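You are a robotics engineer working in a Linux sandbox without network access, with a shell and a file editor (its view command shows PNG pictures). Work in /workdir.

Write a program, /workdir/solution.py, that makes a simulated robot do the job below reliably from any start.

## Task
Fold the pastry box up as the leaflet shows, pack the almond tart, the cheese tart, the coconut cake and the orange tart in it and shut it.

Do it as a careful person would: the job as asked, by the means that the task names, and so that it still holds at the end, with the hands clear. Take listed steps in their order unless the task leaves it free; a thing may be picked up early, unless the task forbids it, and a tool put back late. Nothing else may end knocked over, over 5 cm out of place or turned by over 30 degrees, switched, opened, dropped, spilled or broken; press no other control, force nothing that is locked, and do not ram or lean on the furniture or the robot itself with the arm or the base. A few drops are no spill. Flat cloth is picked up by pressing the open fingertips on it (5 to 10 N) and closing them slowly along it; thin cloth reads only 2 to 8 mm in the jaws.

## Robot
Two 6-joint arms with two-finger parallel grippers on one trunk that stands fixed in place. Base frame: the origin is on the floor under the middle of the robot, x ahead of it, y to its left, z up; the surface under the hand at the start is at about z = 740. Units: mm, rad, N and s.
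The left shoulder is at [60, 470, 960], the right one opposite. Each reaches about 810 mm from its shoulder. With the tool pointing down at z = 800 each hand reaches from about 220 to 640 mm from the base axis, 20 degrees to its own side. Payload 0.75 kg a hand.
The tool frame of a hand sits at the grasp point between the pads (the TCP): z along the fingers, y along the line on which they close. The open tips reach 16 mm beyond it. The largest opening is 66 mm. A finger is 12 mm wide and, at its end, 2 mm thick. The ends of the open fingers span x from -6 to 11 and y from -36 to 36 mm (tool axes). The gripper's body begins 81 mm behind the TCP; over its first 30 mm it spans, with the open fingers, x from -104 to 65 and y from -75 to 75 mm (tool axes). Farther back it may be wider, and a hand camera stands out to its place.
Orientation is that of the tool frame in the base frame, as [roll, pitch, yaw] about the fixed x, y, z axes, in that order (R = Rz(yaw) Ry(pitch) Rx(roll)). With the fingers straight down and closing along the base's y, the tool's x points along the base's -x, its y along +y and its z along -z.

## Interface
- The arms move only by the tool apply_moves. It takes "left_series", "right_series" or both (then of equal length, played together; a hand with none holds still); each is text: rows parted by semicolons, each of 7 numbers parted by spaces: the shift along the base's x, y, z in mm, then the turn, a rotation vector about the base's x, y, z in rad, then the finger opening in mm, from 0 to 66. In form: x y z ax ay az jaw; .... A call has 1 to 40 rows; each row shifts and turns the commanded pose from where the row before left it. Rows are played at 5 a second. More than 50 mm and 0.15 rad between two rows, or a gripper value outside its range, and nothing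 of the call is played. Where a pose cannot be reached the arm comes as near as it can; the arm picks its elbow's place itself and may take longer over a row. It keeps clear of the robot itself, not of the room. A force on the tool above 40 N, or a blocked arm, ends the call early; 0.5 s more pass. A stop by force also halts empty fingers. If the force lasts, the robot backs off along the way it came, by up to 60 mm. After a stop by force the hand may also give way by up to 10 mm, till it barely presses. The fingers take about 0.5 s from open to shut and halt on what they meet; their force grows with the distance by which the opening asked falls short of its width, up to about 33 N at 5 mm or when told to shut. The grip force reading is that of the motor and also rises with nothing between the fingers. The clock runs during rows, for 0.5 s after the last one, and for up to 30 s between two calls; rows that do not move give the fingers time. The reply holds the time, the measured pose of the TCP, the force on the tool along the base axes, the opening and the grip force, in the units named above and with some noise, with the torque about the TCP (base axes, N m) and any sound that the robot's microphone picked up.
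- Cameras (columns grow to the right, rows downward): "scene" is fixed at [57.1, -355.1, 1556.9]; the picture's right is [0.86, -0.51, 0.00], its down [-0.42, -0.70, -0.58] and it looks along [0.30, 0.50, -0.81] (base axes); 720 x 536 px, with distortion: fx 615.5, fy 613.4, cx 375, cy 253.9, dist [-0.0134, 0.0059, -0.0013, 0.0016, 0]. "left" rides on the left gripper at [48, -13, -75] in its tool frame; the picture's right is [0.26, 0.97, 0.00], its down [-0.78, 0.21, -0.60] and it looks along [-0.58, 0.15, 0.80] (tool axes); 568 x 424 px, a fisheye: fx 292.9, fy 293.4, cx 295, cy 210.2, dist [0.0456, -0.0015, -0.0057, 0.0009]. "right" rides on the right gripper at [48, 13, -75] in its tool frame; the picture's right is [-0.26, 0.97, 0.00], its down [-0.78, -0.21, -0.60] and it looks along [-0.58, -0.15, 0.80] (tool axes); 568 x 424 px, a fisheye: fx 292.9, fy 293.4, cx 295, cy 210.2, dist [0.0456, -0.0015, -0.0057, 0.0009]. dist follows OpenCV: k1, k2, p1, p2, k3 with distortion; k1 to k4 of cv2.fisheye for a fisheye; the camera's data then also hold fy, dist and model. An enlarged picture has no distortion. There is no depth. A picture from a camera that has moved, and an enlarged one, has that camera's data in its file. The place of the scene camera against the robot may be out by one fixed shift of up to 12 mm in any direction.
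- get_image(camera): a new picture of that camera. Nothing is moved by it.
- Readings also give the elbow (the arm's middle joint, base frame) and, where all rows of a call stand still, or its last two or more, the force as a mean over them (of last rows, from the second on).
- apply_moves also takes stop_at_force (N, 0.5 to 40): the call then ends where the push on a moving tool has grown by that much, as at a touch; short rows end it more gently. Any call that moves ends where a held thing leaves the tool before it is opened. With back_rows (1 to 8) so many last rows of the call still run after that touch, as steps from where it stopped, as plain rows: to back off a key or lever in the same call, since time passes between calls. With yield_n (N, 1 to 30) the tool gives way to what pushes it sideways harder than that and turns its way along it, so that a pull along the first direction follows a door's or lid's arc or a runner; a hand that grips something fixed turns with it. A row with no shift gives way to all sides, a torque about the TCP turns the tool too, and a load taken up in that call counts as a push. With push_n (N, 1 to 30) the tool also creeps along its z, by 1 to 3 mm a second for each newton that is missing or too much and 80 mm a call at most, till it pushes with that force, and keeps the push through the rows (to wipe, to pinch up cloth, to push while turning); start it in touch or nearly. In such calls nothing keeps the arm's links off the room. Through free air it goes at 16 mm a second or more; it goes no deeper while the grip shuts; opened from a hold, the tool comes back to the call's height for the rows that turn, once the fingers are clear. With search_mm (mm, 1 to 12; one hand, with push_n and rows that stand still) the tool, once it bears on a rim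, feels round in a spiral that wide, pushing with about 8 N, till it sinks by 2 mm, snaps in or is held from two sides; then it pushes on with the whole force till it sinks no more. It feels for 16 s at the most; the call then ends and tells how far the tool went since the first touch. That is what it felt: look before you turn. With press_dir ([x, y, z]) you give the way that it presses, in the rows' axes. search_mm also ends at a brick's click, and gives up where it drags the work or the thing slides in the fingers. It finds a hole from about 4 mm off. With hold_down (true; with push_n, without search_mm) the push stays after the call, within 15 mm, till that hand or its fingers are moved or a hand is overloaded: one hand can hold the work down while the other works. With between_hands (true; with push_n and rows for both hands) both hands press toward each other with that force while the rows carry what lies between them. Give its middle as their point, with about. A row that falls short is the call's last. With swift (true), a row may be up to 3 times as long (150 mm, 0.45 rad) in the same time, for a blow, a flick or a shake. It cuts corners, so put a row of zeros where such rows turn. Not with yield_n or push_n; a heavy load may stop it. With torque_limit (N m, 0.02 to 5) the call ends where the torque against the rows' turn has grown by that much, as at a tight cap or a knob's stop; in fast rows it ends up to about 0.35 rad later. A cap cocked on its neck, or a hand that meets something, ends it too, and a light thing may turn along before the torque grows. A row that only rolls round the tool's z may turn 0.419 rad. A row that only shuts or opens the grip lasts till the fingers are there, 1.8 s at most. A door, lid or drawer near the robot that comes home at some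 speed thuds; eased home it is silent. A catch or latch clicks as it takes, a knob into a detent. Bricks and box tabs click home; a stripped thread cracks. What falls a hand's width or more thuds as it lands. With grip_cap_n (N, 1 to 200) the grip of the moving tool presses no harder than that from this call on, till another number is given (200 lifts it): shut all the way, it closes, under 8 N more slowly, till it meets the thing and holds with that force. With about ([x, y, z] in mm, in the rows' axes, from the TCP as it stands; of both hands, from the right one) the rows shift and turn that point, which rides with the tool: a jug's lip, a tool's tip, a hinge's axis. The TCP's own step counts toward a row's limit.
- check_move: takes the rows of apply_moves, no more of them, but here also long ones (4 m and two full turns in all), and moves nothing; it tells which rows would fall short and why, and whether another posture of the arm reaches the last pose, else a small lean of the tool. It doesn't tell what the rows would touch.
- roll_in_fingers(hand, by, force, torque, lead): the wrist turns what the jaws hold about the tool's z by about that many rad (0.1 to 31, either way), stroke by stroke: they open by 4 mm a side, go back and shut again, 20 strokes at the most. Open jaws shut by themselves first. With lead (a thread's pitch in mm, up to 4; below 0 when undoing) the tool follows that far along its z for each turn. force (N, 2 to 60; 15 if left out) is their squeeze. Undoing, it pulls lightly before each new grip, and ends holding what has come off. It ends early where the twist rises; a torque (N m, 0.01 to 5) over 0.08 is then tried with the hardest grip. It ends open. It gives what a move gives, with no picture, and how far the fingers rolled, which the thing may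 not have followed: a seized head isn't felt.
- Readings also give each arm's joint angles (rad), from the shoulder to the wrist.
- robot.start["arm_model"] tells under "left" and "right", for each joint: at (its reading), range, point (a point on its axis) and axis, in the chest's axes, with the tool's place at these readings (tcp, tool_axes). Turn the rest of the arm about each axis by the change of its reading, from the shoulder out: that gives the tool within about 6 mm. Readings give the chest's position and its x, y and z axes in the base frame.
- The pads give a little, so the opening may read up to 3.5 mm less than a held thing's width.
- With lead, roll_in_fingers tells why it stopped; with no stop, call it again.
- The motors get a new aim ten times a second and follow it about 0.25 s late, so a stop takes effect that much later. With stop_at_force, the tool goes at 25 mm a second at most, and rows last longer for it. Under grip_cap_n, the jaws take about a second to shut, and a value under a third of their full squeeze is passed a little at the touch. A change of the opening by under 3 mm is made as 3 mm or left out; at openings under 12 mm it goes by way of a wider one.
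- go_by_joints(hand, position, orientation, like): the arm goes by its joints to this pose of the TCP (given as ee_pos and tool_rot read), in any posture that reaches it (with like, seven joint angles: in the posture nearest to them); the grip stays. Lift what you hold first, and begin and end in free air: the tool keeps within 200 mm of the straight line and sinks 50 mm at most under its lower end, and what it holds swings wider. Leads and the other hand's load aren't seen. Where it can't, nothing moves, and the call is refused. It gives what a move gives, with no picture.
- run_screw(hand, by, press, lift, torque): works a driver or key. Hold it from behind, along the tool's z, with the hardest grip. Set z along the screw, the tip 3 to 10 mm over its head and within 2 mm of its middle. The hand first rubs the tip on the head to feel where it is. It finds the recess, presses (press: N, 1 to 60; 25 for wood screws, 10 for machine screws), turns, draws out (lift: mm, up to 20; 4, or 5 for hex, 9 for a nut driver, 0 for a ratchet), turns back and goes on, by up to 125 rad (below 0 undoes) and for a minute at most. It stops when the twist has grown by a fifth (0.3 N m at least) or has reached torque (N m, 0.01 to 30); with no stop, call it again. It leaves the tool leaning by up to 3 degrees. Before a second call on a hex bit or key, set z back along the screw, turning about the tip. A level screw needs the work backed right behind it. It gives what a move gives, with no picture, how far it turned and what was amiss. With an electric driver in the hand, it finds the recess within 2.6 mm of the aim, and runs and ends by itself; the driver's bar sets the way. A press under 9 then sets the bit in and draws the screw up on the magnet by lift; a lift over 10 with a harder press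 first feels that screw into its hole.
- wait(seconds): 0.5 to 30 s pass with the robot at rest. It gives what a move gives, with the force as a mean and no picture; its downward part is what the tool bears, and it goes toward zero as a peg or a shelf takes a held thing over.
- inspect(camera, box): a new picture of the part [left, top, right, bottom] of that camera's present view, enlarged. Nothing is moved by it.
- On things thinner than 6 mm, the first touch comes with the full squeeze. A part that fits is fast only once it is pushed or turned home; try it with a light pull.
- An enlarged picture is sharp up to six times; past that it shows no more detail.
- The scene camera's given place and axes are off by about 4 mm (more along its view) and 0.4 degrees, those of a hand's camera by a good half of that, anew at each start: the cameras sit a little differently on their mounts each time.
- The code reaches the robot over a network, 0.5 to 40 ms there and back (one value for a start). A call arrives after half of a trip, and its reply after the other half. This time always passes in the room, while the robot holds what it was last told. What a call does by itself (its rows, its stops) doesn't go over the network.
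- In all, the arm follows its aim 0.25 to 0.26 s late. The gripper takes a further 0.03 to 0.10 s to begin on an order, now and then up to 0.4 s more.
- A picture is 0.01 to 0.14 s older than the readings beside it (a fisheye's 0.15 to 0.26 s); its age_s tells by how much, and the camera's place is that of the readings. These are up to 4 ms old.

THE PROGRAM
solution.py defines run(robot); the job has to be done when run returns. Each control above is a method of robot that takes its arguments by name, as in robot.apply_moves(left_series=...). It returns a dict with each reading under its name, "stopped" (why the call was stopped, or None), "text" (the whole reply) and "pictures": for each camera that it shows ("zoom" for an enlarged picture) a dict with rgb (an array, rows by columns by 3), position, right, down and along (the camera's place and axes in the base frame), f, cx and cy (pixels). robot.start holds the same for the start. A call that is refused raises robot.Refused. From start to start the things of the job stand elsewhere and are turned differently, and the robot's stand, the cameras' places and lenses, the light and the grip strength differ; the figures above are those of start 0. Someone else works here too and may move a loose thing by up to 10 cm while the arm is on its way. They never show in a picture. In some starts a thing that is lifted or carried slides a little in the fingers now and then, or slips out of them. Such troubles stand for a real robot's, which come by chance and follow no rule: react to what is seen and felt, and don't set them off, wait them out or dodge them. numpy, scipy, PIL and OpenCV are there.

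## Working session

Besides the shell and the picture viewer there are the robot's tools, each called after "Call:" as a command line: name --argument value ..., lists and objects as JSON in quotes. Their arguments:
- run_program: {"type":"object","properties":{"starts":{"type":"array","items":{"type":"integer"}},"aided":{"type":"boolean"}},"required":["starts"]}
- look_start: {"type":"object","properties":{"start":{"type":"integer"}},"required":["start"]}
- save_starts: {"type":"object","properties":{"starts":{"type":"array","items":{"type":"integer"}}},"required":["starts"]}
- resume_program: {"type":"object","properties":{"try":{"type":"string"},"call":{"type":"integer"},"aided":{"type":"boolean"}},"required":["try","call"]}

Start 0 reads:
time: 0.0
left_ee_pos: [385.1, 160.5, 985.6]
left_tool_rot: [3.129, -0.01, 3.138]
left_contact_force: [0.5, -0.8, -0.1]
left_ft_torque: [0.06, -0.01, 0.01]
left_opening: 66.1
left_finger_force: 0.0
left_joint angles: [0.761, 0.333, 0.0, 1.367, 0.0, 1.457, 0.757]
left_elbow: [172.0, 362.9, 1224.2]
right_ee_pos: [353.3, -221.6, 1045.5]
right_tool_rot: [-3.135, -0.012, -3.14]
right_contact_force: [0.3, 1.2, 0.1]
right_ft_torque: [0.01, 0.04, 0.02]
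right_opening: 66.1
right_finger_force: 0.2
right_joint angles: [0.702, 0.093, 0.0, 1.504, 0.003, 1.559, 0.698]
right_elbow: [127.1, -413.9, 1253.0]
chest position: [-0.0, -0.1, 960.0]
chest axes: [[1.0, 0.0, 0.0], [0.0, 1.0, 0.0], [0.0, 0.0, 1.0]]
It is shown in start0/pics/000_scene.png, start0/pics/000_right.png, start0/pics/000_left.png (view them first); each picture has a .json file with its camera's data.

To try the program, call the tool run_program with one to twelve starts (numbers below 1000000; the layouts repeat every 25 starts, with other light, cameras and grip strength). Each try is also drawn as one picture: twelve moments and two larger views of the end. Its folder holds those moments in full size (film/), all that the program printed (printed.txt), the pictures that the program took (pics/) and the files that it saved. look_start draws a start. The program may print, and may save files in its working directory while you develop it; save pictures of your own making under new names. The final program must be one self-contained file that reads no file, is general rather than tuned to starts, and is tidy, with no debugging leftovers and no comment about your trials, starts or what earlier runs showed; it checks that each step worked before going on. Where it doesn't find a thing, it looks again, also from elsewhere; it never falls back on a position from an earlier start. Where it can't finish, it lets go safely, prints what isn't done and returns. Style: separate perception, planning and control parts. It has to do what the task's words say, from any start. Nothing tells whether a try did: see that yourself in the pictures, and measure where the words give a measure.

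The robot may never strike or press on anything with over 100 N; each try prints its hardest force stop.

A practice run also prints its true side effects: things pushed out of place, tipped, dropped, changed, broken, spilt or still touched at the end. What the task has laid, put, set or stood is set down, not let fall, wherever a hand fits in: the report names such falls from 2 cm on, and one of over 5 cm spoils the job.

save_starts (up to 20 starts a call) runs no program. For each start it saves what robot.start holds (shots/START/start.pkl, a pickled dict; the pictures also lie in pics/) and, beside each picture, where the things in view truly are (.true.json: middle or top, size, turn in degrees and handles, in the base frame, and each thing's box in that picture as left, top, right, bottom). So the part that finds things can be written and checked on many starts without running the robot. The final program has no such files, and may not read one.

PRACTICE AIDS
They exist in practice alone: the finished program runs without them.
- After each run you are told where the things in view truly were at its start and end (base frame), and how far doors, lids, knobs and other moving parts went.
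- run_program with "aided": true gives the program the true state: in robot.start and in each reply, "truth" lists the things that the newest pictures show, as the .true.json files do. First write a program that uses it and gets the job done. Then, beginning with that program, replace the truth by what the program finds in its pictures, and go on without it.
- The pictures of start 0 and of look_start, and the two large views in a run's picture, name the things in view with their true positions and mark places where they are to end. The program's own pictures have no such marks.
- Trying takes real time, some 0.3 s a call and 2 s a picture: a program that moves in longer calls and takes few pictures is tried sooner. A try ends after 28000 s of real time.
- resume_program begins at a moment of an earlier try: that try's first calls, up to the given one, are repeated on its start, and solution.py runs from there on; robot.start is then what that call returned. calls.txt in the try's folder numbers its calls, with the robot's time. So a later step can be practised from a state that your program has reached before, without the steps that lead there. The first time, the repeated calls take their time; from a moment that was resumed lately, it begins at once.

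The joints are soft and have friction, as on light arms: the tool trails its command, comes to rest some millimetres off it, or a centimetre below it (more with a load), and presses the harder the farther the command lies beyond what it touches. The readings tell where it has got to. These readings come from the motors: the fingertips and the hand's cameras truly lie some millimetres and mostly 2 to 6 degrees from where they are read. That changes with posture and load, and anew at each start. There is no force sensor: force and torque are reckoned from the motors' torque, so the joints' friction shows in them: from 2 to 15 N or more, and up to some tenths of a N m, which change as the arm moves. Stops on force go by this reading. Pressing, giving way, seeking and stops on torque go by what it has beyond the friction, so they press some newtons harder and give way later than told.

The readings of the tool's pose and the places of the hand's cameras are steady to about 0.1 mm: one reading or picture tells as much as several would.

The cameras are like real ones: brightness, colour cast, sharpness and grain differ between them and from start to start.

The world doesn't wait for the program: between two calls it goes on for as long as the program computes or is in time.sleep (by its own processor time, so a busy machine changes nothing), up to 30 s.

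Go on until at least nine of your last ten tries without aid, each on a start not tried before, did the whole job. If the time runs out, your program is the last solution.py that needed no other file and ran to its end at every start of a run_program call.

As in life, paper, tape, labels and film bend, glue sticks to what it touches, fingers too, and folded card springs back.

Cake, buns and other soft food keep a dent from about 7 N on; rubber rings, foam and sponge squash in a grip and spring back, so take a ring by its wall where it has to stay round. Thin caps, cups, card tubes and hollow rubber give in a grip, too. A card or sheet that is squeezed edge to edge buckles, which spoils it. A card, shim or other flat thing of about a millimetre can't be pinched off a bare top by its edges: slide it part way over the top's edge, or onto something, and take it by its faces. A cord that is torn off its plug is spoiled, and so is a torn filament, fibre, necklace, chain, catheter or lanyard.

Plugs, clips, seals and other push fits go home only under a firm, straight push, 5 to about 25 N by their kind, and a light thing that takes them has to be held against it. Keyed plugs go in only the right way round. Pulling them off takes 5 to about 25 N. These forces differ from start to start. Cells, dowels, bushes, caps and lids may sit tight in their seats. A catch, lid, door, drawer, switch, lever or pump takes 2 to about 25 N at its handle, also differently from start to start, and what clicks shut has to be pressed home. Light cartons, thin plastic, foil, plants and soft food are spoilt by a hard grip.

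View /workdir/start0/pics/000_scene.png

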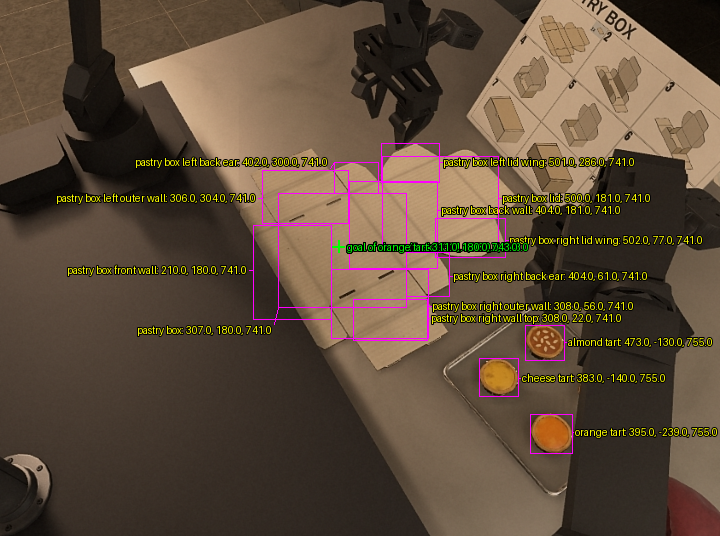

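View /workdir/start0/pics/000_right.png

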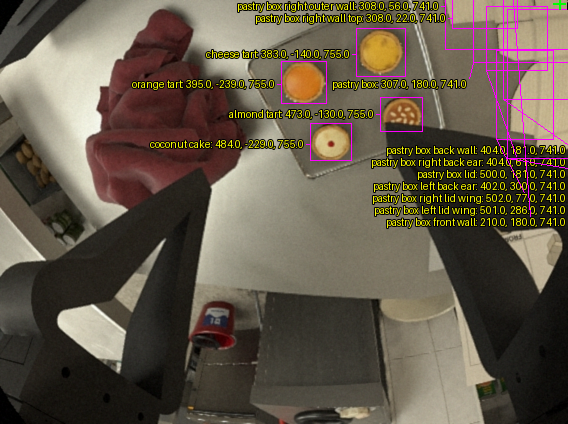

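View /workdir/start0/pics/000_left.png

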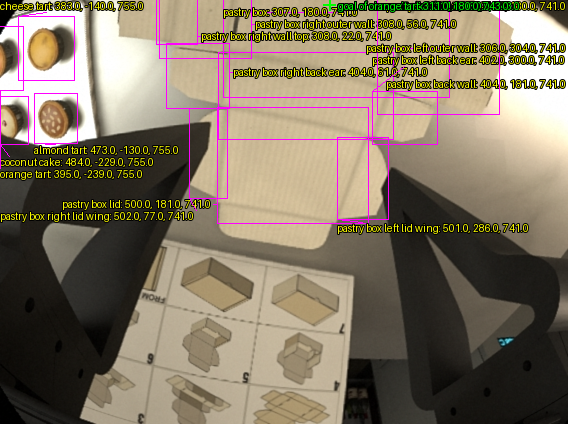

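```bash
cd /workdir; ls -laR . | head -50; for f in start0/pics/*.json; do echo $f; cat $f; echo; done; nproc; free -g; python3 -V; pip list 2>/dev/null | head -80
```

```text
.:
total 16
drwxr-xr-x  4 agent agent 4096 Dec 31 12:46 .
drwxr-xr-x 22 root  root  4096 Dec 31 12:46 ..
drwxr-xr-x  2 agent agent 4096 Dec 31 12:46 pics
drwxr-xr-x  3 agent agent 4096 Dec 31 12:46 start0

./pics:
total 8
drwxr-xr-x 2 agent agent 4096 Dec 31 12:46 .
drwxr-xr-x 4 agent agent 4096 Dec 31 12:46 ..

./start0:
total 12
drwxr-xr-x 3 agent agent 4096 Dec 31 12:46 .
drwxr-xr-x 4 agent agent 4096 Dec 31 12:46 ..
drwxr-xr-x 2 agent agent 4096 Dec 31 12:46 pics

./start0/pics:
total 1196
drwxr-xr-x 2 agent agent   4096 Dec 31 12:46 .
drwxr-xr-x 3 agent agent   4096 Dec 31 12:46 ..
-rw-r--r-- 1 agent agent    272 Jan  1  1970 000_left.json
-rw-r--r-- 1 agent agent 324158 Jan  1  1970 000_left.png
-rw-r--r-- 1 agent agent    273 Jan  1  1970 000_right.json
-rw-r--r-- 1 agent agent 368510 Jan  1  1970 000_right.png
-rw-r--r-- 1 agent agent    275 Jan  1  1970 000_scene.json
-rw-r--r-- 1 agent agent 503885 Jan  1  1970 000_scene.png
start0/pics/000_left.json
{"position": [337.8, 148.5, 1061.7], "right": [-0.2535, 0.9673, 0.013], "down": [0.7826, 0.1972, 0.5905], "along": [0.5686, 0.1598, -0.8069], "f": 292.9, "cx": 295.0, "cy": 210.2, "fy": 293.4, "dist": [0.0456, -0.0015, -0.0057, 0.0009], "model": "fisheye", "age_s": 0.173}
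start0/pics/000_right.json
{"position": [306.2, -208.4, 1120.6], "right": [0.2525, 0.9676, -0.0106], "down": [0.7834, -0.198, 0.5891], "along": [0.5679, -0.157, -0.808], "f": 292.9, "cx": 295.0, "cy": 210.2, "fy": 293.4, "dist": [0.0456, -0.0015, -0.0057, 0.0009], "model": "fisheye", "age_s": 0.171}
start0/pics/000_scene.json
{"position": [57.1, -355.1, 1556.9], "right": [0.8581, -0.5135, 0.0], "down": [-0.4185, -0.6993, -0.5796], "along": [0.2976, 0.4973, -0.8149], "f": 615.5, "cx": 375.0, "cy": 253.9, "fy": 613.4, "dist": [-0.0134, 0.0059, -0.0013, 0.0016, 0], "model": "radial", "age_s": 0.044}
2
               total        used        free      shared  buff/cache   available
Mem:               3           0           3           0           0           3
Swap:              0           0           0
Python 3.13.15
```

Call:
save_starts --starts '[0,1,2,3,4,5,6,7,8,9,10,11]'

```text
shots/0: start.pkl, pics/000_scene.true.json, pics/000_right.true.json, pics/000_left.true.json
shots/1: start.pkl, pics/000_scene.true.json, pics/000_right.true.json, pics/000_left.true.json
shots/2: start.pkl, pics/000_scene.true.json, pics/000_right.true.json, pics/000_left.true.json
shots/3: start.pkl, pics/000_scene.true.json, pics/000_right.true.json, pics/000_left.true.json
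shots/4: start.pkl, pics/000_scene.true.json, pics/000_right.true.json, pics/000_left.true.json
shots/5: start.pkl, pics/000_scene.true.json, pics/000_right.true.json, pics/000_left.true.json
shots/6: start.pkl, pics/000_scene.true.json, pics/000_right.true.json, pics/000_left.true.json
shots/7: start.pkl, pics/000_scene.true.json, pics/000_right.true.json, pics/000_left.true.json
shots/8: start.pkl, pics/000_scene.true.json, pics/000_right.true.json, pics/000_left.true.json
shots/9: start.pkl, pics/000_scene.true.json, pics/000_right.true.json, pics/000_left.true.json
shots/10: start.pkl, pics/000_scene.true.json, pics/000_right.true.json, pics/000_left.true.json
shots/11: start.pkl, pics/000_scene.true.json, pics/000_right.true.json, pics/000_left.true.json
```

```bash
cd /workdir; ls -R shots/0; cat shots/0/pics/000_scene.true.json; echo; cat shots/0/pics/000_right.true.json; echo; python3 -c "
import pickle
d=pickle.load(open('shots/0/start.pkl','rb'))
for k,v in d.items():
    if k=='pictures':
        for c,p in v.items():
            print(c,{a:(b.shape if hasattr(b,'shape') else b) for a,b in p.items()})
    else: print(k,':',v)
"; python3 -c "import cv2,scipy,numpy,PIL;print(cv2.__version__,scipy.__version__,numpy.__version__,PIL.__version__)"; python3 -c "import matplotlib"; python3 -c "import mujoco"; python3 -c "import numba"; which gcc g++ cc
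```

```text
shots/0:
pics
start.pkl

shots/0/pics:
000_left.json
000_left.png
000_left.true.json
000_right.json
000_right.png
000_right.true.json
000_scene.json
000_scene.png
000_scene.true.json
{"time_s": 0.0, "things": [{"name": "pastry box", "centre": [307.0, 180.0, 741.0], "size": [186.0, 133.0, 3.0], "yaw": -90.0, "tilt": 0, "foot_top_z": [740.0, 743.0], "box": [278, 193, 406, 307]}, {"name": "almond tart", "centre": [473.0, -130.0, 755.0], "size": [52.0, 52.0, 22.0], "yaw": -84.0, "tilt": 0, "foot_top_z": [744.0, 765.0], "box": [525, 325, 564, 360]}, {"name": "pastry box inside", "top": [311.0, 180.0, 743.0], "size": [142.0, 106.0], "yaw": -90.0}, {"name": "cheese tart", "centre": [383.0, -140.0, 755.0], "size": [52.0, 52.0, 22.0], "yaw": -44.0, "tilt": 0, "foot_top_z": [744.0, 765.0], "box": [479, 358, 518, 396]}, {"name": "coconut cake", "centre": [484.0, -229.0, 755.0], "size": [52.0, 52.0, 22.0], "yaw": -4.0, "tilt": 0, "foot_top_z": [744.0, 765.0]}, {"name": "orange tart", "centre": [395.0, -239.0, 755.0], "size": [52.0, 52.0, 22.0], "yaw": 36.0, "tilt": 0, "foot_top_z": [744.0, 765.0], "box": [530, 414, 572, 453]}, {"name": "pastry box back wall", "centre": [404.0, 181.0, 741.0], "moves": "turns", "axis": [0.01, -1.0, 0.0], "pivot": [374.0, 181.0, 741.0], "now": -0.0, "shut_open": [90.0, 0.0], "box": [349, 181, 437, 268]}, {"name": "pastry box right back ear", "centre": [404.0, 61.0, 741.0], "handles": [[400.0, 36.0, 741.0]], "moves": "turns", "axis": [-1.0, -0.01, 0.0], "pivot": [405.0, 91.0, 741.0], "now": 0.0, "shut_open": [90.0, 0.0], "box": [406, 252, 449, 296]}, {"name": "pastry box lid", "centre": [500.0, 181.0, 741.0], "moves": "turns", "axis": [0.01, -1.0, 0.0], "pivot": [435.0, 181.0, 741.0], "now": 0.0, "shut_open": [90.0, 0.0], "box": [382, 156,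 498, 249]}, {"name": "pastry box right outer wall", "centre": [308.0, 56.0, 741.0], "moves": "turns", "axis": [-1.0, -0.01, 0.0], "pivot": [308.0, 87.0, 741.0], "now": 0.0, "shut_open": [90.0, 0.0], "box": [331, 269, 428, 338]}, {"name": "pastry box left back ear", "centre": [402.0, 300.0, 741.0], "handles": [[398.0, 325.0, 741.0]], "moves": "turns", "axis": [1.0, 0.01, 0.0], "pivot": [404.0, 271.0, 741.0], "now": 0.0, "shut_open": [90.0, 0.0], "box": [334, 162, 378, 193]}, {"name": "pastry box right lid wing", "centre": [502.0, 77.0, 741.0], "handles": [[517.0, 55.0, 741.0]], "moves": "turns", "axis": [-1.0, -0.01, 0.0], "pivot": [498.0, 99.0, 741.0], "now": 0.0, "shut_open": [90.0, 0.0], "box": [435, 218, 505, 257]}, {"name": "pastry box right wall top", "centre": [308.0, 22.0, 741.0], "moves": "turns", "axis": [-1.0, -0.01, 0.0], "pivot": [308.0, 26.0, 741.0], "now": 0.0, "shut_open": [90.0, 0.0], "box": [353, 299, 427, 340]}, {"name": "pastry box left outer wall", "centre": [306.0, 304.0, 741.0], "moves": "turns", "axis": [1.0, 0.01, 0.0], "pivot": [306.0, 273.0, 741.0], "now": 0.0, "shut_open": [90.0, 0.0], "box": [262, 170, 348, 223]}, {"name": "pastry box left lid wing", "centre": [501.0, 286.0, 741.0], "handles": [[515.0, 307.0, 741.0]], "moves": "turns", "axis": [1.0, 0.01, 0.0], "pivot": [497.0, 263.0, 741.0], "now": 0.0, "shut_open": [90.0, 0.0], "box": [381, 143, 439, 182]}, {"name": "pastry box front wall", "centre": [210.0, 180.0, 741.0], "moves": "turns", "axis": [-0.01, 1.0, 0.0], "pivot": [241.0, 180.0, 741.0], "now": 0.0, "shut_open": [90.0, 0.0], "box": [253, 225, 331, 319]}]}
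{"time_s": 0.0, "things": [{"name": "pastry box", "centre": [307.0, 180.0, 741.0], "size": [186.0, 133.0, 3.0], "yaw": -90.0, "tilt": 0, "foot_top_z": [740.0, 743.0], "box": [473, -108, 622, 62]}, {"name": "almond tart", "centre": [473.0, -130.0, 755.0], "size": [52.0, 52.0, 22.0], "yaw": -84.0, "tilt": 0, "foot_top_z": [744.0, 765.0], "box": [380, 97, 422, 131]}, {"name": "pastry box inside", "top": [311.0, 180.0, 743.0], "size": [142.0, 106.0], "yaw": -90.0}, {"name": "cheese tart", "centre": [383.0, -140.0, 755.0], "size": [52.0, 52.0, 22.0], "yaw": -44.0, "tilt": 0, "foot_top_z": [744.0, 765.0], "box": [356, 28, 405, 76]}, {"name": "coconut cake", "centre": [484.0, -229.0, 755.0], "size": [52.0, 52.0, 22.0], "yaw": -4.0, "tilt": 0, "foot_top_z": [744.0, 765.0], "box": [310, 123, 351, 160]}, {"name": "orange tart", "centre": [395.0, -239.0, 755.0], "size": [52.0, 52.0, 22.0], "yaw": 36.0, "tilt": 0, "foot_top_z": [744.0, 765.0], "box": [281, 61, 326, 103]}, {"name": "pastry box back wall", "centre": [404.0, 181.0, 741.0], "moves": "turns", "axis": [0.01, -1.0, 0.0], "pivot": [374.0, 181.0, 741.0], "now": -0.0, "shut_open": [90.0, 0.0], "box": [503, -34, 631, 99]}, {"name": "pastry box right back ear", "centre": [404.0, 61.0, 741.0], "handles": [[400.0, 36.0, 741.0]], "moves": "turns", "axis": [-1.0, -0.01, 0.0], "pivot": [405.0, 91.0, 741.0], "now": 0.0, "shut_open": [90.0, 0.0], "box": [486, 6, 547, 70]}, {"name": "pastry box lid", "centre": [500.0, 181.0, 741.0], "moves": "turns", "axis": [0.01, -1.0, 0.0], "pivot": [435.0, 181.0, 741.0], "now": 0.0, "shut_open": [90.0, 0.0], "box": [507, 9, 630, 158]}, {"name": "pastry box right outer wall", "centre": [308.0, 56.0, 741.0], "moves": "turns", "axis": [-1.0, -0.01, 0.0], "pivot": [308.0, 87.0, 741.0], "now": 0.0, "shut_open":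 [90.0, 0.0], "box": [445, -105, 570, 49]}, {"name": "pastry box left back ear", "centre": [402.0, 300.0, 741.0], "handles": [[398.0, 325.0, 741.0]], "moves": "turns", "axis": [1.0, 0.01, 0.0], "pivot": [404.0, 271.0, 741.0], "now": 0.0, "shut_open": [90.0, 0.0], "box": [606, 31, 620, 57]}, {"name": "pastry box right lid wing", "centre": [502.0, 77.0, 741.0], "handles": [[517.0, 55.0, 741.0]], "moves": "turns", "axis": [-1.0, -0.01, 0.0], "pivot": [498.0, 99.0, 741.0], "now": 0.0, "shut_open": [90.0, 0.0], "box": [496, 50, 553, 139]}, {"name": "pastry box right wall top", "centre": [308.0, 22.0, 741.0], "moves": "turns", "axis": [-1.0, -0.01, 0.0], "pivot": [308.0, 26.0, 741.0], "now": 0.0, "shut_open": [90.0, 0.0], "box": [452, -85, 517, 28]}, {"name": "pastry box left outer wall", "centre": [306.0, 304.0, 741.0], "moves": "turns", "axis": [1.0, 0.01, 0.0], "pivot": [306.0, 273.0, 741.0], "now": 0.0, "shut_open": [90.0, 0.0]}, {"name": "pastry box left lid wing", "centre": [501.0, 286.0, 741.0], "handles": [[515.0, 307.0, 741.0]], "moves": "turns", "axis": [1.0, 0.01, 0.0], "pivot": [497.0, 263.0, 741.0], "now": 0.0, "shut_open": [90.0, 0.0], "box": [583, 41, 634, 132]}, {"name": "pastry box front wall", "centre": [210.0, 180.0, 741.0], "moves": "turns", "axis": [-0.01, 1.0, 0.0], "pivot": [241.0, 180.0, 741.0], "now": 0.0, "shut_open": [90.0, 0.0], "box": [508, -94, 552, -62]}]}
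stopped : None
text : time: 0.0
left_ee_pos: [385.1, 160.5, 985.6]
left_tool_rot: [3.129, -0.01, 3.138]
left_contact_force: [0.5, -0.8, -0.1]
left_ft_torque: [0.06, -0.01, 0.01]
left_opening: 66.1
left_finger_force: 0.0
left_joint angles: [0.761, 0.333, 0.0, 1.367, 0.0, 1.457, 0.757]
left_elbow: [172.0, 362.9, 1224.2]
right_ee_pos: [353.3, -221.6, 1045.5]
right_tool_rot: [-3.135, -0.012, -3.14]
right_contact_force: [0.3, 1.2, 0.1]
right_ft_torque: [0.01, 0.04, 0.02]
right_opening: 66.1
right_finger_force: 0.2
right_joint angles: [0.702, 0.093, 0.0, 1.504, 0.003, 1.559, 0.698]
right_elbow: [127.1, -413.9, 1253.0]
chest position: [-0.0, -0.1, 960.0]
chest axes: [[1.0, 0.0, 0.0], [0.0, 1.0, 0.0], [0.0, 0.0, 1.0]]
time : 0.0
left_ee_pos : [385.1, 160.5, 985.6]
left_tool_rot : [3.129, -0.01, 3.138]
left_contact_force : [0.5, -0.8, -0.1]
left_ft_torque : [0.06, -0.01, 0.01]
left_opening : 66.1
left_finger_force : 0.0
left_joint angles : [0.761, 0.333, 0.0, 1.367, 0.0, 1.457, 0.757]
left_elbow : [172.0, 362.9, 1224.2]
right_ee_pos : [353.3, -221.6, 1045.5]
right_tool_rot : [-3.135, -0.012, -3.14]
right_contact_force : [0.3, 1.2, 0.1]
right_ft_torque : [0.01, 0.04, 0.02]
right_opening : 66.1
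right_finger_force : 0.2
right_joint angles : [0.702, 0.093, 0.0, 1.504, 0.003, 1.559, 0.698]
right_elbow : [127.1, -413.9, 1253.0]
chest position : [-0.0, -0.1, 960.0]
chest axes : [[1.0, 0.0, 0.0], [0.0, 1.0, 0.0], [0.0, 0.0, 1.0]]
scene {'position': (3,), 'right': (3,), 'down': (3,), 'along': (3,), 'f': 615.5, 'cx': 375.0, 'cy': 253.9, 'fy': 613.4, 'dist': (5,), 'model': 'radial', 'age_s': 0.044, 'rgb': (536, 720, 3)}
right {'position': (3,), 'right': (3,), 'down': (3,), 'along': (3,), 'f': 292.9, 'cx': 295.0, 'cy': 210.2, 'fy': 293.4, 'dist': (4,), 'model': 'fisheye', 'age_s': 0.171, 'rgb': (424, 568, 3)}
left {'position': (3,), 'right': (3,), 'down': (3,), 'along': (3,), 'f': 292.9, 'cx': 295.0, 'cy': 210.2, 'fy': 293.4, 'dist': (4,), 'model': 'fisheye', 'age_s': 0.173, 'rgb': (424, 568, 3)}
arm_model : {'left': {'at': [0.76131, 0.33353, 0.0, 1.36694, -0.00052, 1.45718, 0.75695], 'range': [[-3.05433, 3.05433], [-1.81514, 1.22173], [0.0, 0.0], [0.03491, 3.10669], [-3.05433, 3.05433], [-1.8326, 2.19911], [-3.05433, 3.05433]], 'point': [[60.0, 470.0, -48.0], [60.0, 470.0, 0.0], [60.0, 470.0, 0.0], [171.8, 363.4, 264.0], [315.4, 226.6, 238.1], [387.2, 158.2, 225.2], [386.0, 159.4, 120.5]], 'axis': [[0.0, 0.0, -1.0], [0.6898, 0.724, 0.0], [0.0, 0.0, 0.0], [0.6898, 0.724, 0.0], [-0.7179, 0.6841, 0.1292], [0.6899, 0.7239, 0.0005], [0.0113, -0.0114, 0.9999]], 'slides': [False, False, False, False, False, False, False], 'tcp': [385.0, 160.5, 25.5], 'tool_axes': [[-0.9999, 0.0035, 0.0105], [0.0036, 0.9999, 0.0114], [-0.0105, 0.0114, -0.9999]]}, 'right': {'at': [0.70145, 0.09285, 0.0, 1.50412, 0.00262, 1.55875, 0.69848], 'range': [[-3.05433, 3.05433], [-1.81514, 1.22173], [0.0, 0.0], [0.03491, 3.10669], [-3.05433, 3.05433], [-1.8326, 2.19911], [-3.05433, 3.05433]], 'point': [[60.0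, -470.0, -48.0], [60.0, -470.0, 0.0], [60.0, -470.0, 0.0], [126.5, -413.8, 293.2], [279.3, -284.8, 288.0], [355.6, -220.3, 285.3], [354.3, -221.0, 180.6]], 'axis': [[0.0, 0.0, 1.0], [-0.6453, 0.7639, 0.0], [0.0, 0.0, 0.0], [-0.6453, 0.7639, 0.0], [0.7636, 0.6451, -0.0261], [-0.6453, 0.7639, 0.0027], [-0.0125, -0.0071, -0.9999]], 'slides': [False, False, False, False, False, False, False], 'tcp': [353.2, -221.7, 85.6], 'tool_axes': [[-0.9999, -0.0021, 0.0117], [-0.0021, 1.0, -0.007], [-0.0117, -0.0071, -0.9999]]}}
4.12.0 1.16.1 2.3.5 12.3.0Traceback (most recent call last):
  File "<string>", line 1, in <module>
    import matplotlib
ModuleNotFoundError: No module named 'matplotlib'
Traceback (most recent call last):
  File "<string>", line 1, in <module>
    import numba
ModuleNotFoundError: No module named 'numba'
which: no gcc in (/usr/local/sbin:/usr/local/bin:/usr/sbin:/usr/bin:/sbin:/bin)
which: no g++ in (/usr/local/sbin:/usr/local/bin:/usr/sbin:/usr/bin:/sbin:/bin)
which: no cc in (/usr/local/sbin:/usr/local/bin:/usr/sbin:/usr/bin:/sbin:/bin)
```

Call:
save_starts --starts '[12,13,14,15,16,17,18,19,20,21,22,23,24]'

```text
shots/12: start.pkl, pics/000_scene.true.json, pics/000_right.true.json, pics/000_left.true.json
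shots/13: start.pkl, pics/000_scene.true.json, pics/000_right.true.json, pics/000_left.true.json
shots/14: start.pkl, pics/000_scene.true.json, pics/000_right.true.json, pics/000_left.true.json
shots/15: start.pkl, pics/000_scene.true.json, pics/000_right.true.json, pics/000_left.true.json
shots/16: start.pkl, pics/000_scene.true.json, pics/000_right.true.json, pics/000_left.true.json
shots/17: start.pkl, pics/000_scene.true.json, pics/000_right.true.json, pics/000_left.true.json
shots/18: start.pkl, pics/000_scene.true.json, pics/000_right.true.json, pics/000_left.true.json
shots/19: start.pkl, pics/000_scene.true.json, pics/000_right.true.json, pics/000_left.true.json
shots/20: start.pkl, pics/000_scene.true.json, pics/000_right.true.json, pics/000_left.true.json
shots/21: start.pkl, pics/000_scene.true.json, pics/000_right.true.json, pics/000_left.true.json
shots/22: start.pkl, pics/000_scene.true.json, pics/000_right.true.json, pics/000_left.true.json
shots/23: start.pkl, pics/000_scene.true.json, pics/000_right.true.json, pics/000_left.true.json
shots/24: start.pkl, pics/000_scene.true.json, pics/000_right.true.json, pics/000_left.true.json
```

```bash
cd /workdir; mkdir -p tools; cat > tools/montage.py <<'E'
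import sys, cv2, numpy as np
def montage(files, cols, scale, out, labels=None):
    ims=[]
    for i,f in enumerate(files):
        im=cv2.imread(f) if isinstance(f,str) else f
        im=cv2.resize(im,None,fx=scale,fy=scale,interpolation=cv2.INTER_AREA if scale<1 else cv2.INTER_CUBIC)
        lab=labels[i] if labels else (f[-28:] if isinstance(f,str) else str(i))
        cv2.putText(im,lab,(3,14),cv2.FONT_HERSHEY_SIMPLEX,0.45,(0,255,0),1)
        ims.append(im)
    h=max(i.shape[0] for i in ims); w=max(i.shape[1] for i in ims)
    rows=(len(ims)+cols-1)//cols
    M=np.zeros((rows*h,cols*w,3),np.uint8)
    for k,im in enumerate(ims):
        M[(k//cols)*h:(k//cols)*h+im.shape[0],(k%cols)*w:(k%cols)*w+im.shape[1]]=im
    cv2.imwrite(out,M)
if __name__=='__main__':
    montage(sys.argv[4:],int(sys.argv[2]),float(sys.argv[3]),sys.argv[1])
E
python3 tools/montage.py /tmp/m1.png 3 0.8 shots/{0,1,2,3,4,5,6,7,8}/pics/000_scene.png
python3 - <<'E'
import json,pickle
for s in range(25):
    T={}
    for c in ['scene','left','right']:
        for t in json.load(open(f'/workdir/shots/{s}/pics/000_{c}.true.json'))['things']:
            T[t['name']]=t
    d=pickle.load(open(f'/workdir/shots/{s}/start.pkl','rb'))
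    b=T['pastry box']
    print(s,b['centre'],b['size'],b['yaw'],T['pastry box inside']['size'],d['left_ee_pos'],d['right_ee_pos'],d['chest position'])
    print('    ',[(n,t['centre'],t['size'][0],t['size'][2]) for n,t in T.items() if not n.startswith('pastry box')])
E
```

```text
0 [307.0, 180.0, 741.0] [186.0, 133.0, 3.0] -90.0 [142.0, 106.0] [385.1, 160.5, 985.6] [353.3, -221.6, 1045.5] [-0.0, -0.1, 960.0]
     [('almond tart', [473.0, -130.0, 755.0], 52.0, 22.0), ('cheese tart', [383.0, -140.0, 755.0], 52.0, 22.0), ('coconut cake', [484.0, -229.0, 755.0], 52.0, 22.0), ('orange tart', [395.0, -239.0, 755.0], 52.0, 22.0)]
1 [311.0, 190.0, 741.0] [186.0, 133.0, 3.0] -53.0 [142.0, 106.0] [273.3, 93.9, 1061.6] [442.7, -239.6, 973.5] [0.1, 0.1, 959.9]Traceback (most recent call last):
  File "<stdin>", line 10, in <module>
KeyError: 'size'
```

View /tmp/m1.png

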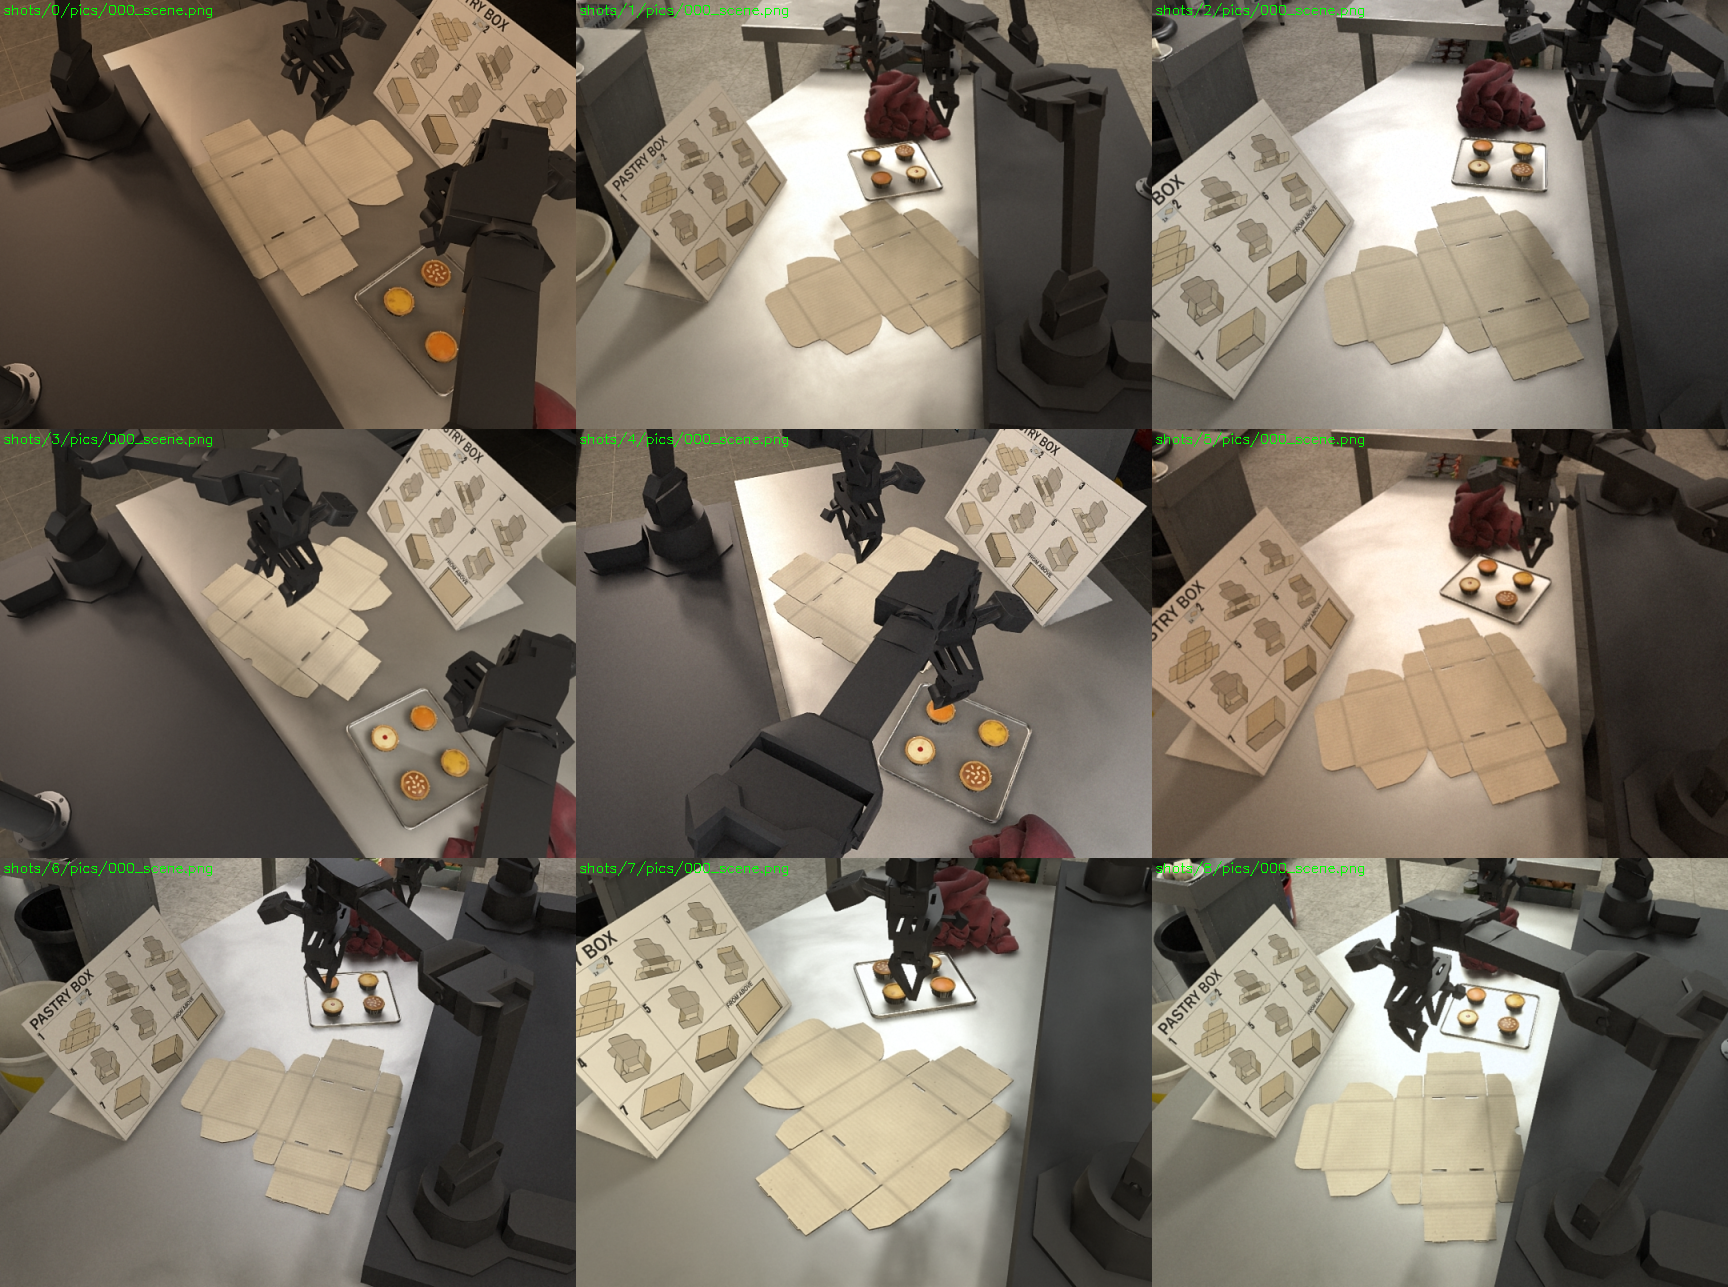

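```bash
cd /workdir; python3 - <<'E'
import json,pickle
names={}
for s in range(25):
    T={}
    for c in ['scene','left','right']:
        for t in json.load(open(f'/workdir/shots/{s}/pics/000_{c}.true.json'))['things']:
            T[t['name']]=t
            names.setdefault(t['name'],(s,t))
    d=pickle.load(open(f'/workdir/shots/{s}/start.pkl','rb'))
    b=T['pastry box']
    print(s,b['centre'],b['size'],b['yaw'],d['left_ee_pos'],d['right_ee_pos'],'cam',d['pictures']['scene']['position'],d['pictures']['scene']['f'],d['arm_model']['left']['point'][1])
    print('    ',[(n[:6],t['centre'],t['size'][0],t['size'][2]) for n,t in T.items() if 'tart' in n or 'cake' in n])
print(list(names))
for n,v in names.items():
    if not n.startswith('pastry box'): print(v)
E
```

```text
0 [307.0, 180.0, 741.0] [186.0, 133.0, 3.0] -90.0 [385.1, 160.5, 985.6] [353.3, -221.6, 1045.5] cam [  57.1 -355.1 1556.9] 615.5 [60.0, 470.0, 0.0]
     [('almond', [473.0, -130.0, 755.0], 52.0, 22.0), ('cheese', [383.0, -140.0, 755.0], 52.0, 22.0), ('coconu', [484.0, -229.0, 755.0], 52.0, 22.0), ('orange', [395.0, -239.0, 755.0], 52.0, 22.0)]
1 [311.0, 190.0, 741.0] [186.0, 133.0, 3.0] -53.0 [273.3, 93.9, 1061.6] [442.7, -239.6, 973.5] cam [ 285.4 1093.  1638.5] 744.0 [60.0, 470.0, 0.0]
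     [('almond', [358.0, -209.0, 755.0], 52.0, 22.0), ('cheese', [443.0, -177.0, 755.0], 52.0, 22.0), ('coconu', [323.0, -116.0, 755.0], 52.0, 22.0), ('orange', [407.0, -83.0, 755.0], 52.0, 22.0)]
2 [382.0, 119.0, 741.0] [186.0, 133.0, 3.0] -63.0 [277.3, 80.5, 1051.9] [389.4, -226.5, 1019.2] cam [ 371.5  787.2 1447. ] 630.1 [60.0, 470.0, 0.0]
     [('almond', [345.0, -190.0, 755.0], 52.0, 22.0), ('cheese', [345.0, -280.0, 755.0], 52.0, 22.0), ('coconu', [445.0, -190.0, 755.0], 52.0, 22.0), ('orange', [445.0, -280.0, 755.0], 52.0, 22.0)]
3 [356.0, 138.0, 741.0] [186.0, 133.0, 3.0] -75.0 [285.9, 34.0, 1043.3] [366.7, -315.0, 1017.6] cam [  56.6 -347.8 1604. ] 558.7 [60.0, 470.0, 0.0]
     [('almond', [341.0, -297.0, 755.0], 52.0, 22.0), ('cheese', [430.0, -310.0, 755.0], 52.0, 22.0), ('coconu', [355.0, -198.0, 755.0], 52.0, 22.0), ('orange', [444.0, -211.0, 755.0], 52.0, 22.0)]
4 [392.0, 252.0, 741.0] [186.0, 133.0, 3.0] -56.0 [375.9, 180.2, 975.9] [395.3, -131.5, 972.4] cam [ 205.7 -480.3 1543. ] 614.7 [60.0, 470.0, 0.0]
     [('almond', [464.0, -199.0, 755.0], 52.0, 22.0), ('cheese', [528.0, -137.0, 755.0], 52.0, 22.0), ('coconu', [394.0, -128.0, 755.0], 52.0, 22.0), ('orange', [458.0, -65.0, 755.0], 52.0, 22.0)]
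5 [391.0, 218.0, 741.0] [186.0, 133.0, 3.0] -63.0 [327.2, 133.2, 1031.4] [335.4, -108.5, 1028.3] cam [ 358.7  817.6 1492.5] 596.7 [60.0, 470.0, 0.0]
     [('almond', [354.0, -67.0, 755.0], 52.0, 22.0), ('cheese', [318.0, -149.0, 755.0], 52.0, 22.0), ('coconu', [446.0, -107.0, 755.0], 52.0, 22.0), ('orange', [409.0, -189.0, 755.0], 52.0, 22.0)]
6 [324.0, 266.0, 741.0] [186.0, 133.0, 3.0] -90.0 [351.9, 224.6, 1070.7] [273.8, -91.8, 1056.4] cam [ 128.3 1016.7 1708.5] 744.0 [60.0, 470.0, 0.0]
     [('almond', [319.0, -83.0, 755.0], 52.0, 22.0), ('cheese', [354.0, -167.0, 755.0], 52.0, 22.0), ('coconu', [412.0, -45.0, 755.0], 52.0, 22.0), ('orange', [446.0, -128.0, 755.0], 52.0, 22.0)]
7 [371.0, 314.0, 741.0] [186.0, 133.0, 3.0] -122.0 [368.1, 250.8, 978.8] [285.1, -42.3, 1071.9] cam [ 231.3  868.6 1399.6] 683.1 [60.0, 470.0, 0.0]
     [('almond', [505.0, -91.0, 755.0], 52.0, 22.0), ('cheese', [460.0, -13.0, 755.0], 52.0, 22.0), ('coconu', [418.0, -141.0, 755.0], 52.0, 22.0), ('orange', [373.0, -63.0, 755.0], 52.0, 22.0)]
8 [317.0, 289.0, 741.0] [186.0, 133.0, 3.0] -72.0 [370.3, 300.0, 1017.2] [342.1, -83.4, 1017.3] cam [ 168.1  800.  1535.4] 587.0 [60.0, 470.0, 0.0]
     [('almond', [282.0, -31.0, 755.0], 52.0, 22.0), ('cheese', [284.0, -121.0, 755.0], 52.0, 22.0), ('coconu', [382.0, -28.0, 755.0], 52.0, 22.0), ('orange', [384.0, -118.0, 755.0], 52.0, 22.0)]
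9 [392.0, 125.0, 741.0] [186.0, 133.0, 3.0] -62.0 [346.5, 62.2, 1019.4] [410.6, -274.8, 991.8] cam [-293.   684.8 1619.2] 744.0 [60.0, 470.0, 0.0]
     [('almond', [490.0, -197.0, 755.0], 52.0, 22.0), ('cheese', [476.0, -286.0, 755.0], 52.0, 22.0), ('coconu', [589.0, -213.0, 755.0], 52.0, 22.0), ('orange', [574.0, -302.0, 755.0], 52.0, 22.0)]
10 [317.0, 126.0, 741.0] [186.0, 133.0, 3.0] -70.0 [344.0, 74.5, 969.1] [372.1, -313.5, 1004.6] cam [ 198.5 -624.6 1574.3] 674.4 [60.0, 470.0, 0.0]
     [('almond', [247.0, -181.0, 755.0], 52.0, 22.0), ('cheese', [265.0, -269.0, 755.0], 52.0, 22.0), ('coconu', [345.0, -160.0, 755.0], 52.0, 22.0), ('orange', [363.0, -248.0, 755.0], 52.0, 22.0)]
11 [394.0, 248.0, 741.0] [186.0, 133.0, 3.0] -79.0 [316.7, 156.8, 1067.3] [385.8, -158.0, 984.7] cam [ 112.8  780.  1404.8] 680.6 [60.0, 470.0, 0.0]
     [('almond', [399.0, -73.0, 755.0], 52.0, 22.0), ('cheese', [388.0, -163.0, 755.0], 52.0, 22.0), ('coconu', [498.0, -85.0, 755.0], 52.0, 22.0), ('orange', [487.0, -175.0, 755.0], 52.0, 22.0)]
12 [370.0, 218.0, 741.0] [186.0, 133.0, 3.0] -67.0 [365.0, 202.2, 1010.1] [325.9, -133.4, 1024.0] cam [-409.2 -400.3 2234.7] 744.0 [60.0, 470.0, 0.0]
     [('almond', [325.0, -68.0, 755.0], 52.0, 22.0), ('cheese', [319.0, -157.0, 755.0], 52.0, 22.0), ('coconu', [425.0, -74.0, 755.0], 52.0, 22.0), ('orange', [419.0, -164.0, 755.0], 52.0, 22.0)]
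13 [298.0, 160.0, 741.0] [186.0, 133.0, 3.0] -95.0 [341.9, 86.1, 1019.3] [429.6, -326.7, 1041.7] cam [ 311.2 -753.2 1912.2] 744.0 [60.0, 470.0, 0.0]
     [('almond', [342.0, -171.0, 755.0], 52.0, 22.0), ('cheese', [318.0, -258.0, 755.0], 52.0, 22.0), ('coconu', [438.0, -198.0, 755.0], 52.0, 22.0), ('orange', [414.0, -285.0, 755.0], 52.0, 22.0)]
14 [307.0, 248.0, 741.0] [186.0, 133.0, 3.0] -121.0 [439.7, 265.3, 974.8] [328.7, -128.4, 1045.8] cam [ 282.8  824.4 1421.4] 577.6 [60.0, 470.0, 0.0]
     [('almond', [331.0, -102.0, 755.0], 52.0, 22.0), ('cheese', [331.0, -192.0, 755.0], 52.0, 22.0), ('coconu', [431.0, -102.0, 755.0], 52.0, 22.0), ('orange', [431.0, -192.0, 755.0], 52.0, 22.0)]
15 [331.0, 312.0, 741.0] [186.0, 133.0, 3.0] -93.0 [371.4, 337.7, 987.8] [287.4, -16.7, 1012.8] cam [ -76.3 -193.8 1546.1] 601.8 [60.0, 470.0, 0.0]
     [('almond', [394.0, -14.0, 755.0], 52.0, 22.0), ('cheese', [305.0, -26.0, 755.0], 52.0, 22.0), ('coconu', [408.0, -113.0, 755.0], 52.0, 22.0), ('orange', [319.0, -125.0, 755.0], 52.0, 22.0)]
16 [320.0, 123.0, 741.0] [186.0, 133.0, 3.0] -83.0 [286.9, 24.7, 1055.9] [343.6, -237.7, 1051.1] cam [ 225.  -483.  1639.9] 562.0 [60.0, 470.0, 0.0]
     [('almond', [280.0, -298.0, 755.0], 52.0, 22.0), ('cheese', [370.0, -289.0, 755.0], 52.0, 22.0), ('coconu', [270.0, -198.0, 755.0], 52.0, 22.0), ('orange', [359.0, -189.0, 755.0], 52.0, 22.0)]
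17 [325.0, 208.0, 741.0] [186.0, 133.0, 3.0] -106.0 [357.3, 214.7, 985.3] [277.4, -77.5, 1070.1] cam [ -74.2 -749.5 2202.2] 744.0 [60.0, 470.0, 0.0]
     [('almond', [355.0, -197.0, 755.0], 52.0, 22.0), ('cheese', [437.0, -160.0, 755.0], 52.0, 22.0), ('coconu', [314.0, -105.0, 755.0], 52.0, 22.0), ('orange', [397.0, -69.0, 755.0], 52.0, 22.0)]
18 [337.0, 141.0, 741.0] [186.0, 133.0, 3.0] -116.0 [282.3, 58.8, 1043.5] [360.6, -209.9, 1034.1] cam [ 116.9 1036.5 1602.7] 744.0 [60.0, 470.0, 0.0]
     [('almond', [423.0, -168.0, 755.0], 52.0, 22.0), ('cheese', [341.0, -204.0, 755.0], 52.0, 22.0), ('coconu', [463.0, -260.0, 755.0], 52.0, 22.0), ('orange', [381.0, -296.0, 755.0], 52.0, 22.0)]
19 [340.0, 333.0, 741.0] [186.0, 133.0, 3.0] -117.0 [396.3, 277.6, 991.4] [279.7, -71.0, 1055.0] cam [ 223.1  874.6 1426.9] 554.8 [60.0, 470.0, 0.0]
     [('almond', [310.0, -197.0, 755.0], 52.0, 22.0), ('cheese', [400.0, -203.0, 755.0], 52.0, 22.0), ('coconu', [316.0, -97.0, 755.0], 52.0, 22.0), ('orange', [406.0, -103.0, 755.0], 52.0, 22.0)]
20 [355.0, 163.0, 741.0] [186.0, 133.0, 3.0] -75.0 [344.1, 74.5, 1005.7] [344.1, -236.0, 981.4] cam [ -95.4 1037.  2110.3] 744.0 [60.0, 470.0, 0.0]
     [('almond', [404.0, -305.0, 755.0], 52.0, 22.0), ('cheese', [439.0, -222.0, 755.0], 52.0, 22.0), ('coconu', [312.0, -267.0, 755.0], 52.0, 22.0), ('orange', [347.0, -184.0, 755.0], 52.0, 22.0)]
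21 [354.0, 265.0, 741.0] [186.0, 133.0, 3.0] -115.0 [366.9, 199.2, 1044.4] [323.3, -140.5, 1044.1] cam [ -72.4 1015.8 2220.2] 744.0 [60.0, 470.0, 0.0]
     [('almond', [426.0, -189.0, 755.0], 52.0, 22.0), ('cheese', [431.0, -100.0, 755.0], 52.0, 22.0), ('coconu', [326.0, -184.0, 755.0], 52.0, 22.0), ('orange', [331.0, -94.0, 755.0], 52.0, 22.0)]
22 [344.0, 112.0, 741.0] [186.0, 133.0, 3.0] -112.0 [337.5, 102.1, 994.7] [347.7, -291.6, 1038.6] cam [-334.5  938.4 1968. ] 744.0 [60.0, 470.0, 0.0]
     [('almond', [363.0, -275.0, 755.0], 52.0, 22.0), ('cheese', [453.0, -271.0, 755.0], 52.0, 22.0), ('coconu', [359.0, -175.0, 755.0], 52.0, 22.0), ('orange', [449.0, -171.0, 755.0], 52.0, 22.0)]
23 [303.0, 73.0, 741.0] [186.0, 133.0, 3.0] -100.0 [287.6, 18.1, 1073.2] [435.2, -413.7, 1073.1] cam [ 246.5 -772.  1854.6] 744.0 [60.0, 470.0, 0.0]
     [('almond', [444.0, -324.0, 755.0], 52.0, 22.0), ('cheese', [440.0, -234.0, 755.0], 52.0, 22.0), ('coconu', [344.0, -328.0, 755.0], 52.0, 22.0), ('orange', [340.0, -238.0, 755.0], 52.0, 22.0)]
24 [327.0, 240.0, 741.0] [186.0, 133.0, 3.0] -59.0 [418.7, 238.9, 967.8] [330.3, -123.3, 1040.2] cam [ 242.7  835.6 1468. ] 602.9 [60.0, 470.0, 0.0]
     [('almond', [459.0, -187.0, 755.0], 52.0, 22.0), ('cheese', [463.0, -97.0, 755.0], 52.0, 22.0), ('coconu', [359.0, -183.0, 755.0], 52.0, 22.0), ('orange', [363.0, -93.0, 755.0], 52.0, 22.0)]
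['pastry box', 'almond tart', 'pastry box inside', 'cheese tart', 'coconut cake', 'orange tart', 'pastry box back wall', 'pastry box right back ear', 'pastry box lid', 'pastry box right outer wall', 'pastry box left back ear', 'pastry box right lid wing', 'pastry box right wall top', 'pastry box left outer wall', 'pastry box left lid wing', 'pastry box front wall', 'red staff t-shirt', 'small baking tray', 'pastry box right front ear', 'pastry box right inner wall', 'pastry box left front ear', 'pastry box left wall top', 'pastry box left inner wall', 'pastry box tuck flap']
(0, {'name': 'almond tart', 'centre': [473.0, -130.0, 755.0], 'size': [52.0, 52.0, 22.0], 'yaw': -84.0, 'tilt': 0, 'foot_top_z': [744.0, 765.0], 'box': [525, 325, 564, 360]})
(0, {'name': 'cheese tart', 'centre': [383.0, -140.0, 755.0], 'size': [52.0, 52.0, 22.0], 'yaw': -44.0, 'tilt': 0, 'foot_top_z': [744.0, 765.0], 'box': [479, 358, 518, 396]})
(0, {'name': 'coconut cake', 'centre': [484.0, -229.0, 755.0], 'size': [52.0, 52.0, 22.0], 'yaw': -4.0, 'tilt': 0, 'foot_top_z': [744.0, 765.0]})
(0, {'name': 'orange tart', 'centre': [395.0, -239.0, 755.0], 'size': [52.0, 52.0, 22.0], 'yaw': 36.0, 'tilt': 0, 'foot_top_z': [744.0, 765.0], 'box': [530, 414, 572, 453]})
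(1, {'name': 'red staff t-shirt', 'centre': [388.0, -387.0, 784.0], 'corners': [[459.0, -296.0, 743.0], [240.0, -323.0, 747.0], [286.0, -471.0, 742.0], [463.0, -451.0, 801.0]], 'top_z': 884.0, 'own_corners': [[379.0, -293.0, 744.0], [407.0, -397.0, 742.0], [258.0, -306.0, 752.0], [447.0, -317.0, 741.0]], 'lies_open': 0.12, 'neck': [355.0, -498.0, 745.0], 'box': [360, 87, 468, 176]})
(1, {'name': 'small baking tray', 'centre': [383.0, -146.0, 745.0], 'size': [200.0, 220.0, 10.0], 'yaw': 21.0, 'tilt': 0, 'foot_top_z': [740.0, 750.0], 'box': [339, 176, 459, 252]})
```

```bash
cd /workdir; cat > solution.py <<'E'
import numpy as np, json
def run(robot):
    print([m for m in dir(robot) if not m.startswith('_')])
    for t in robot.start.get('truth',[]): print(t)
    for box in [(490,0,590,75),(540,30,640,105),(600,80,700,155),(465,40,565,115),(510,80,610,155),(555,125,655,200),(445,80,545,155),(480,120,580,195),(515,160,615,235)]:
        r=robot.inspect(camera='scene',box=list(box))
    print(r.keys()); print(r['text'])
    print({k:v for k,v in r['pictures']['zoom'].items() if k!='rgb'}, r['pictures']['zoom']['rgb'].shape)
    r=robot.apply_moves(left_series=';'.join(['15 40 0 0 0 0 66']*10))
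    print(r.keys()); print(r['text']); print(r['pictures'].keys())
    r=robot.inspect(camera='scene',box=[240,120,500,350])
    for t in r.get('truth',[]): print(t)
E
```

```text
(no output)
```

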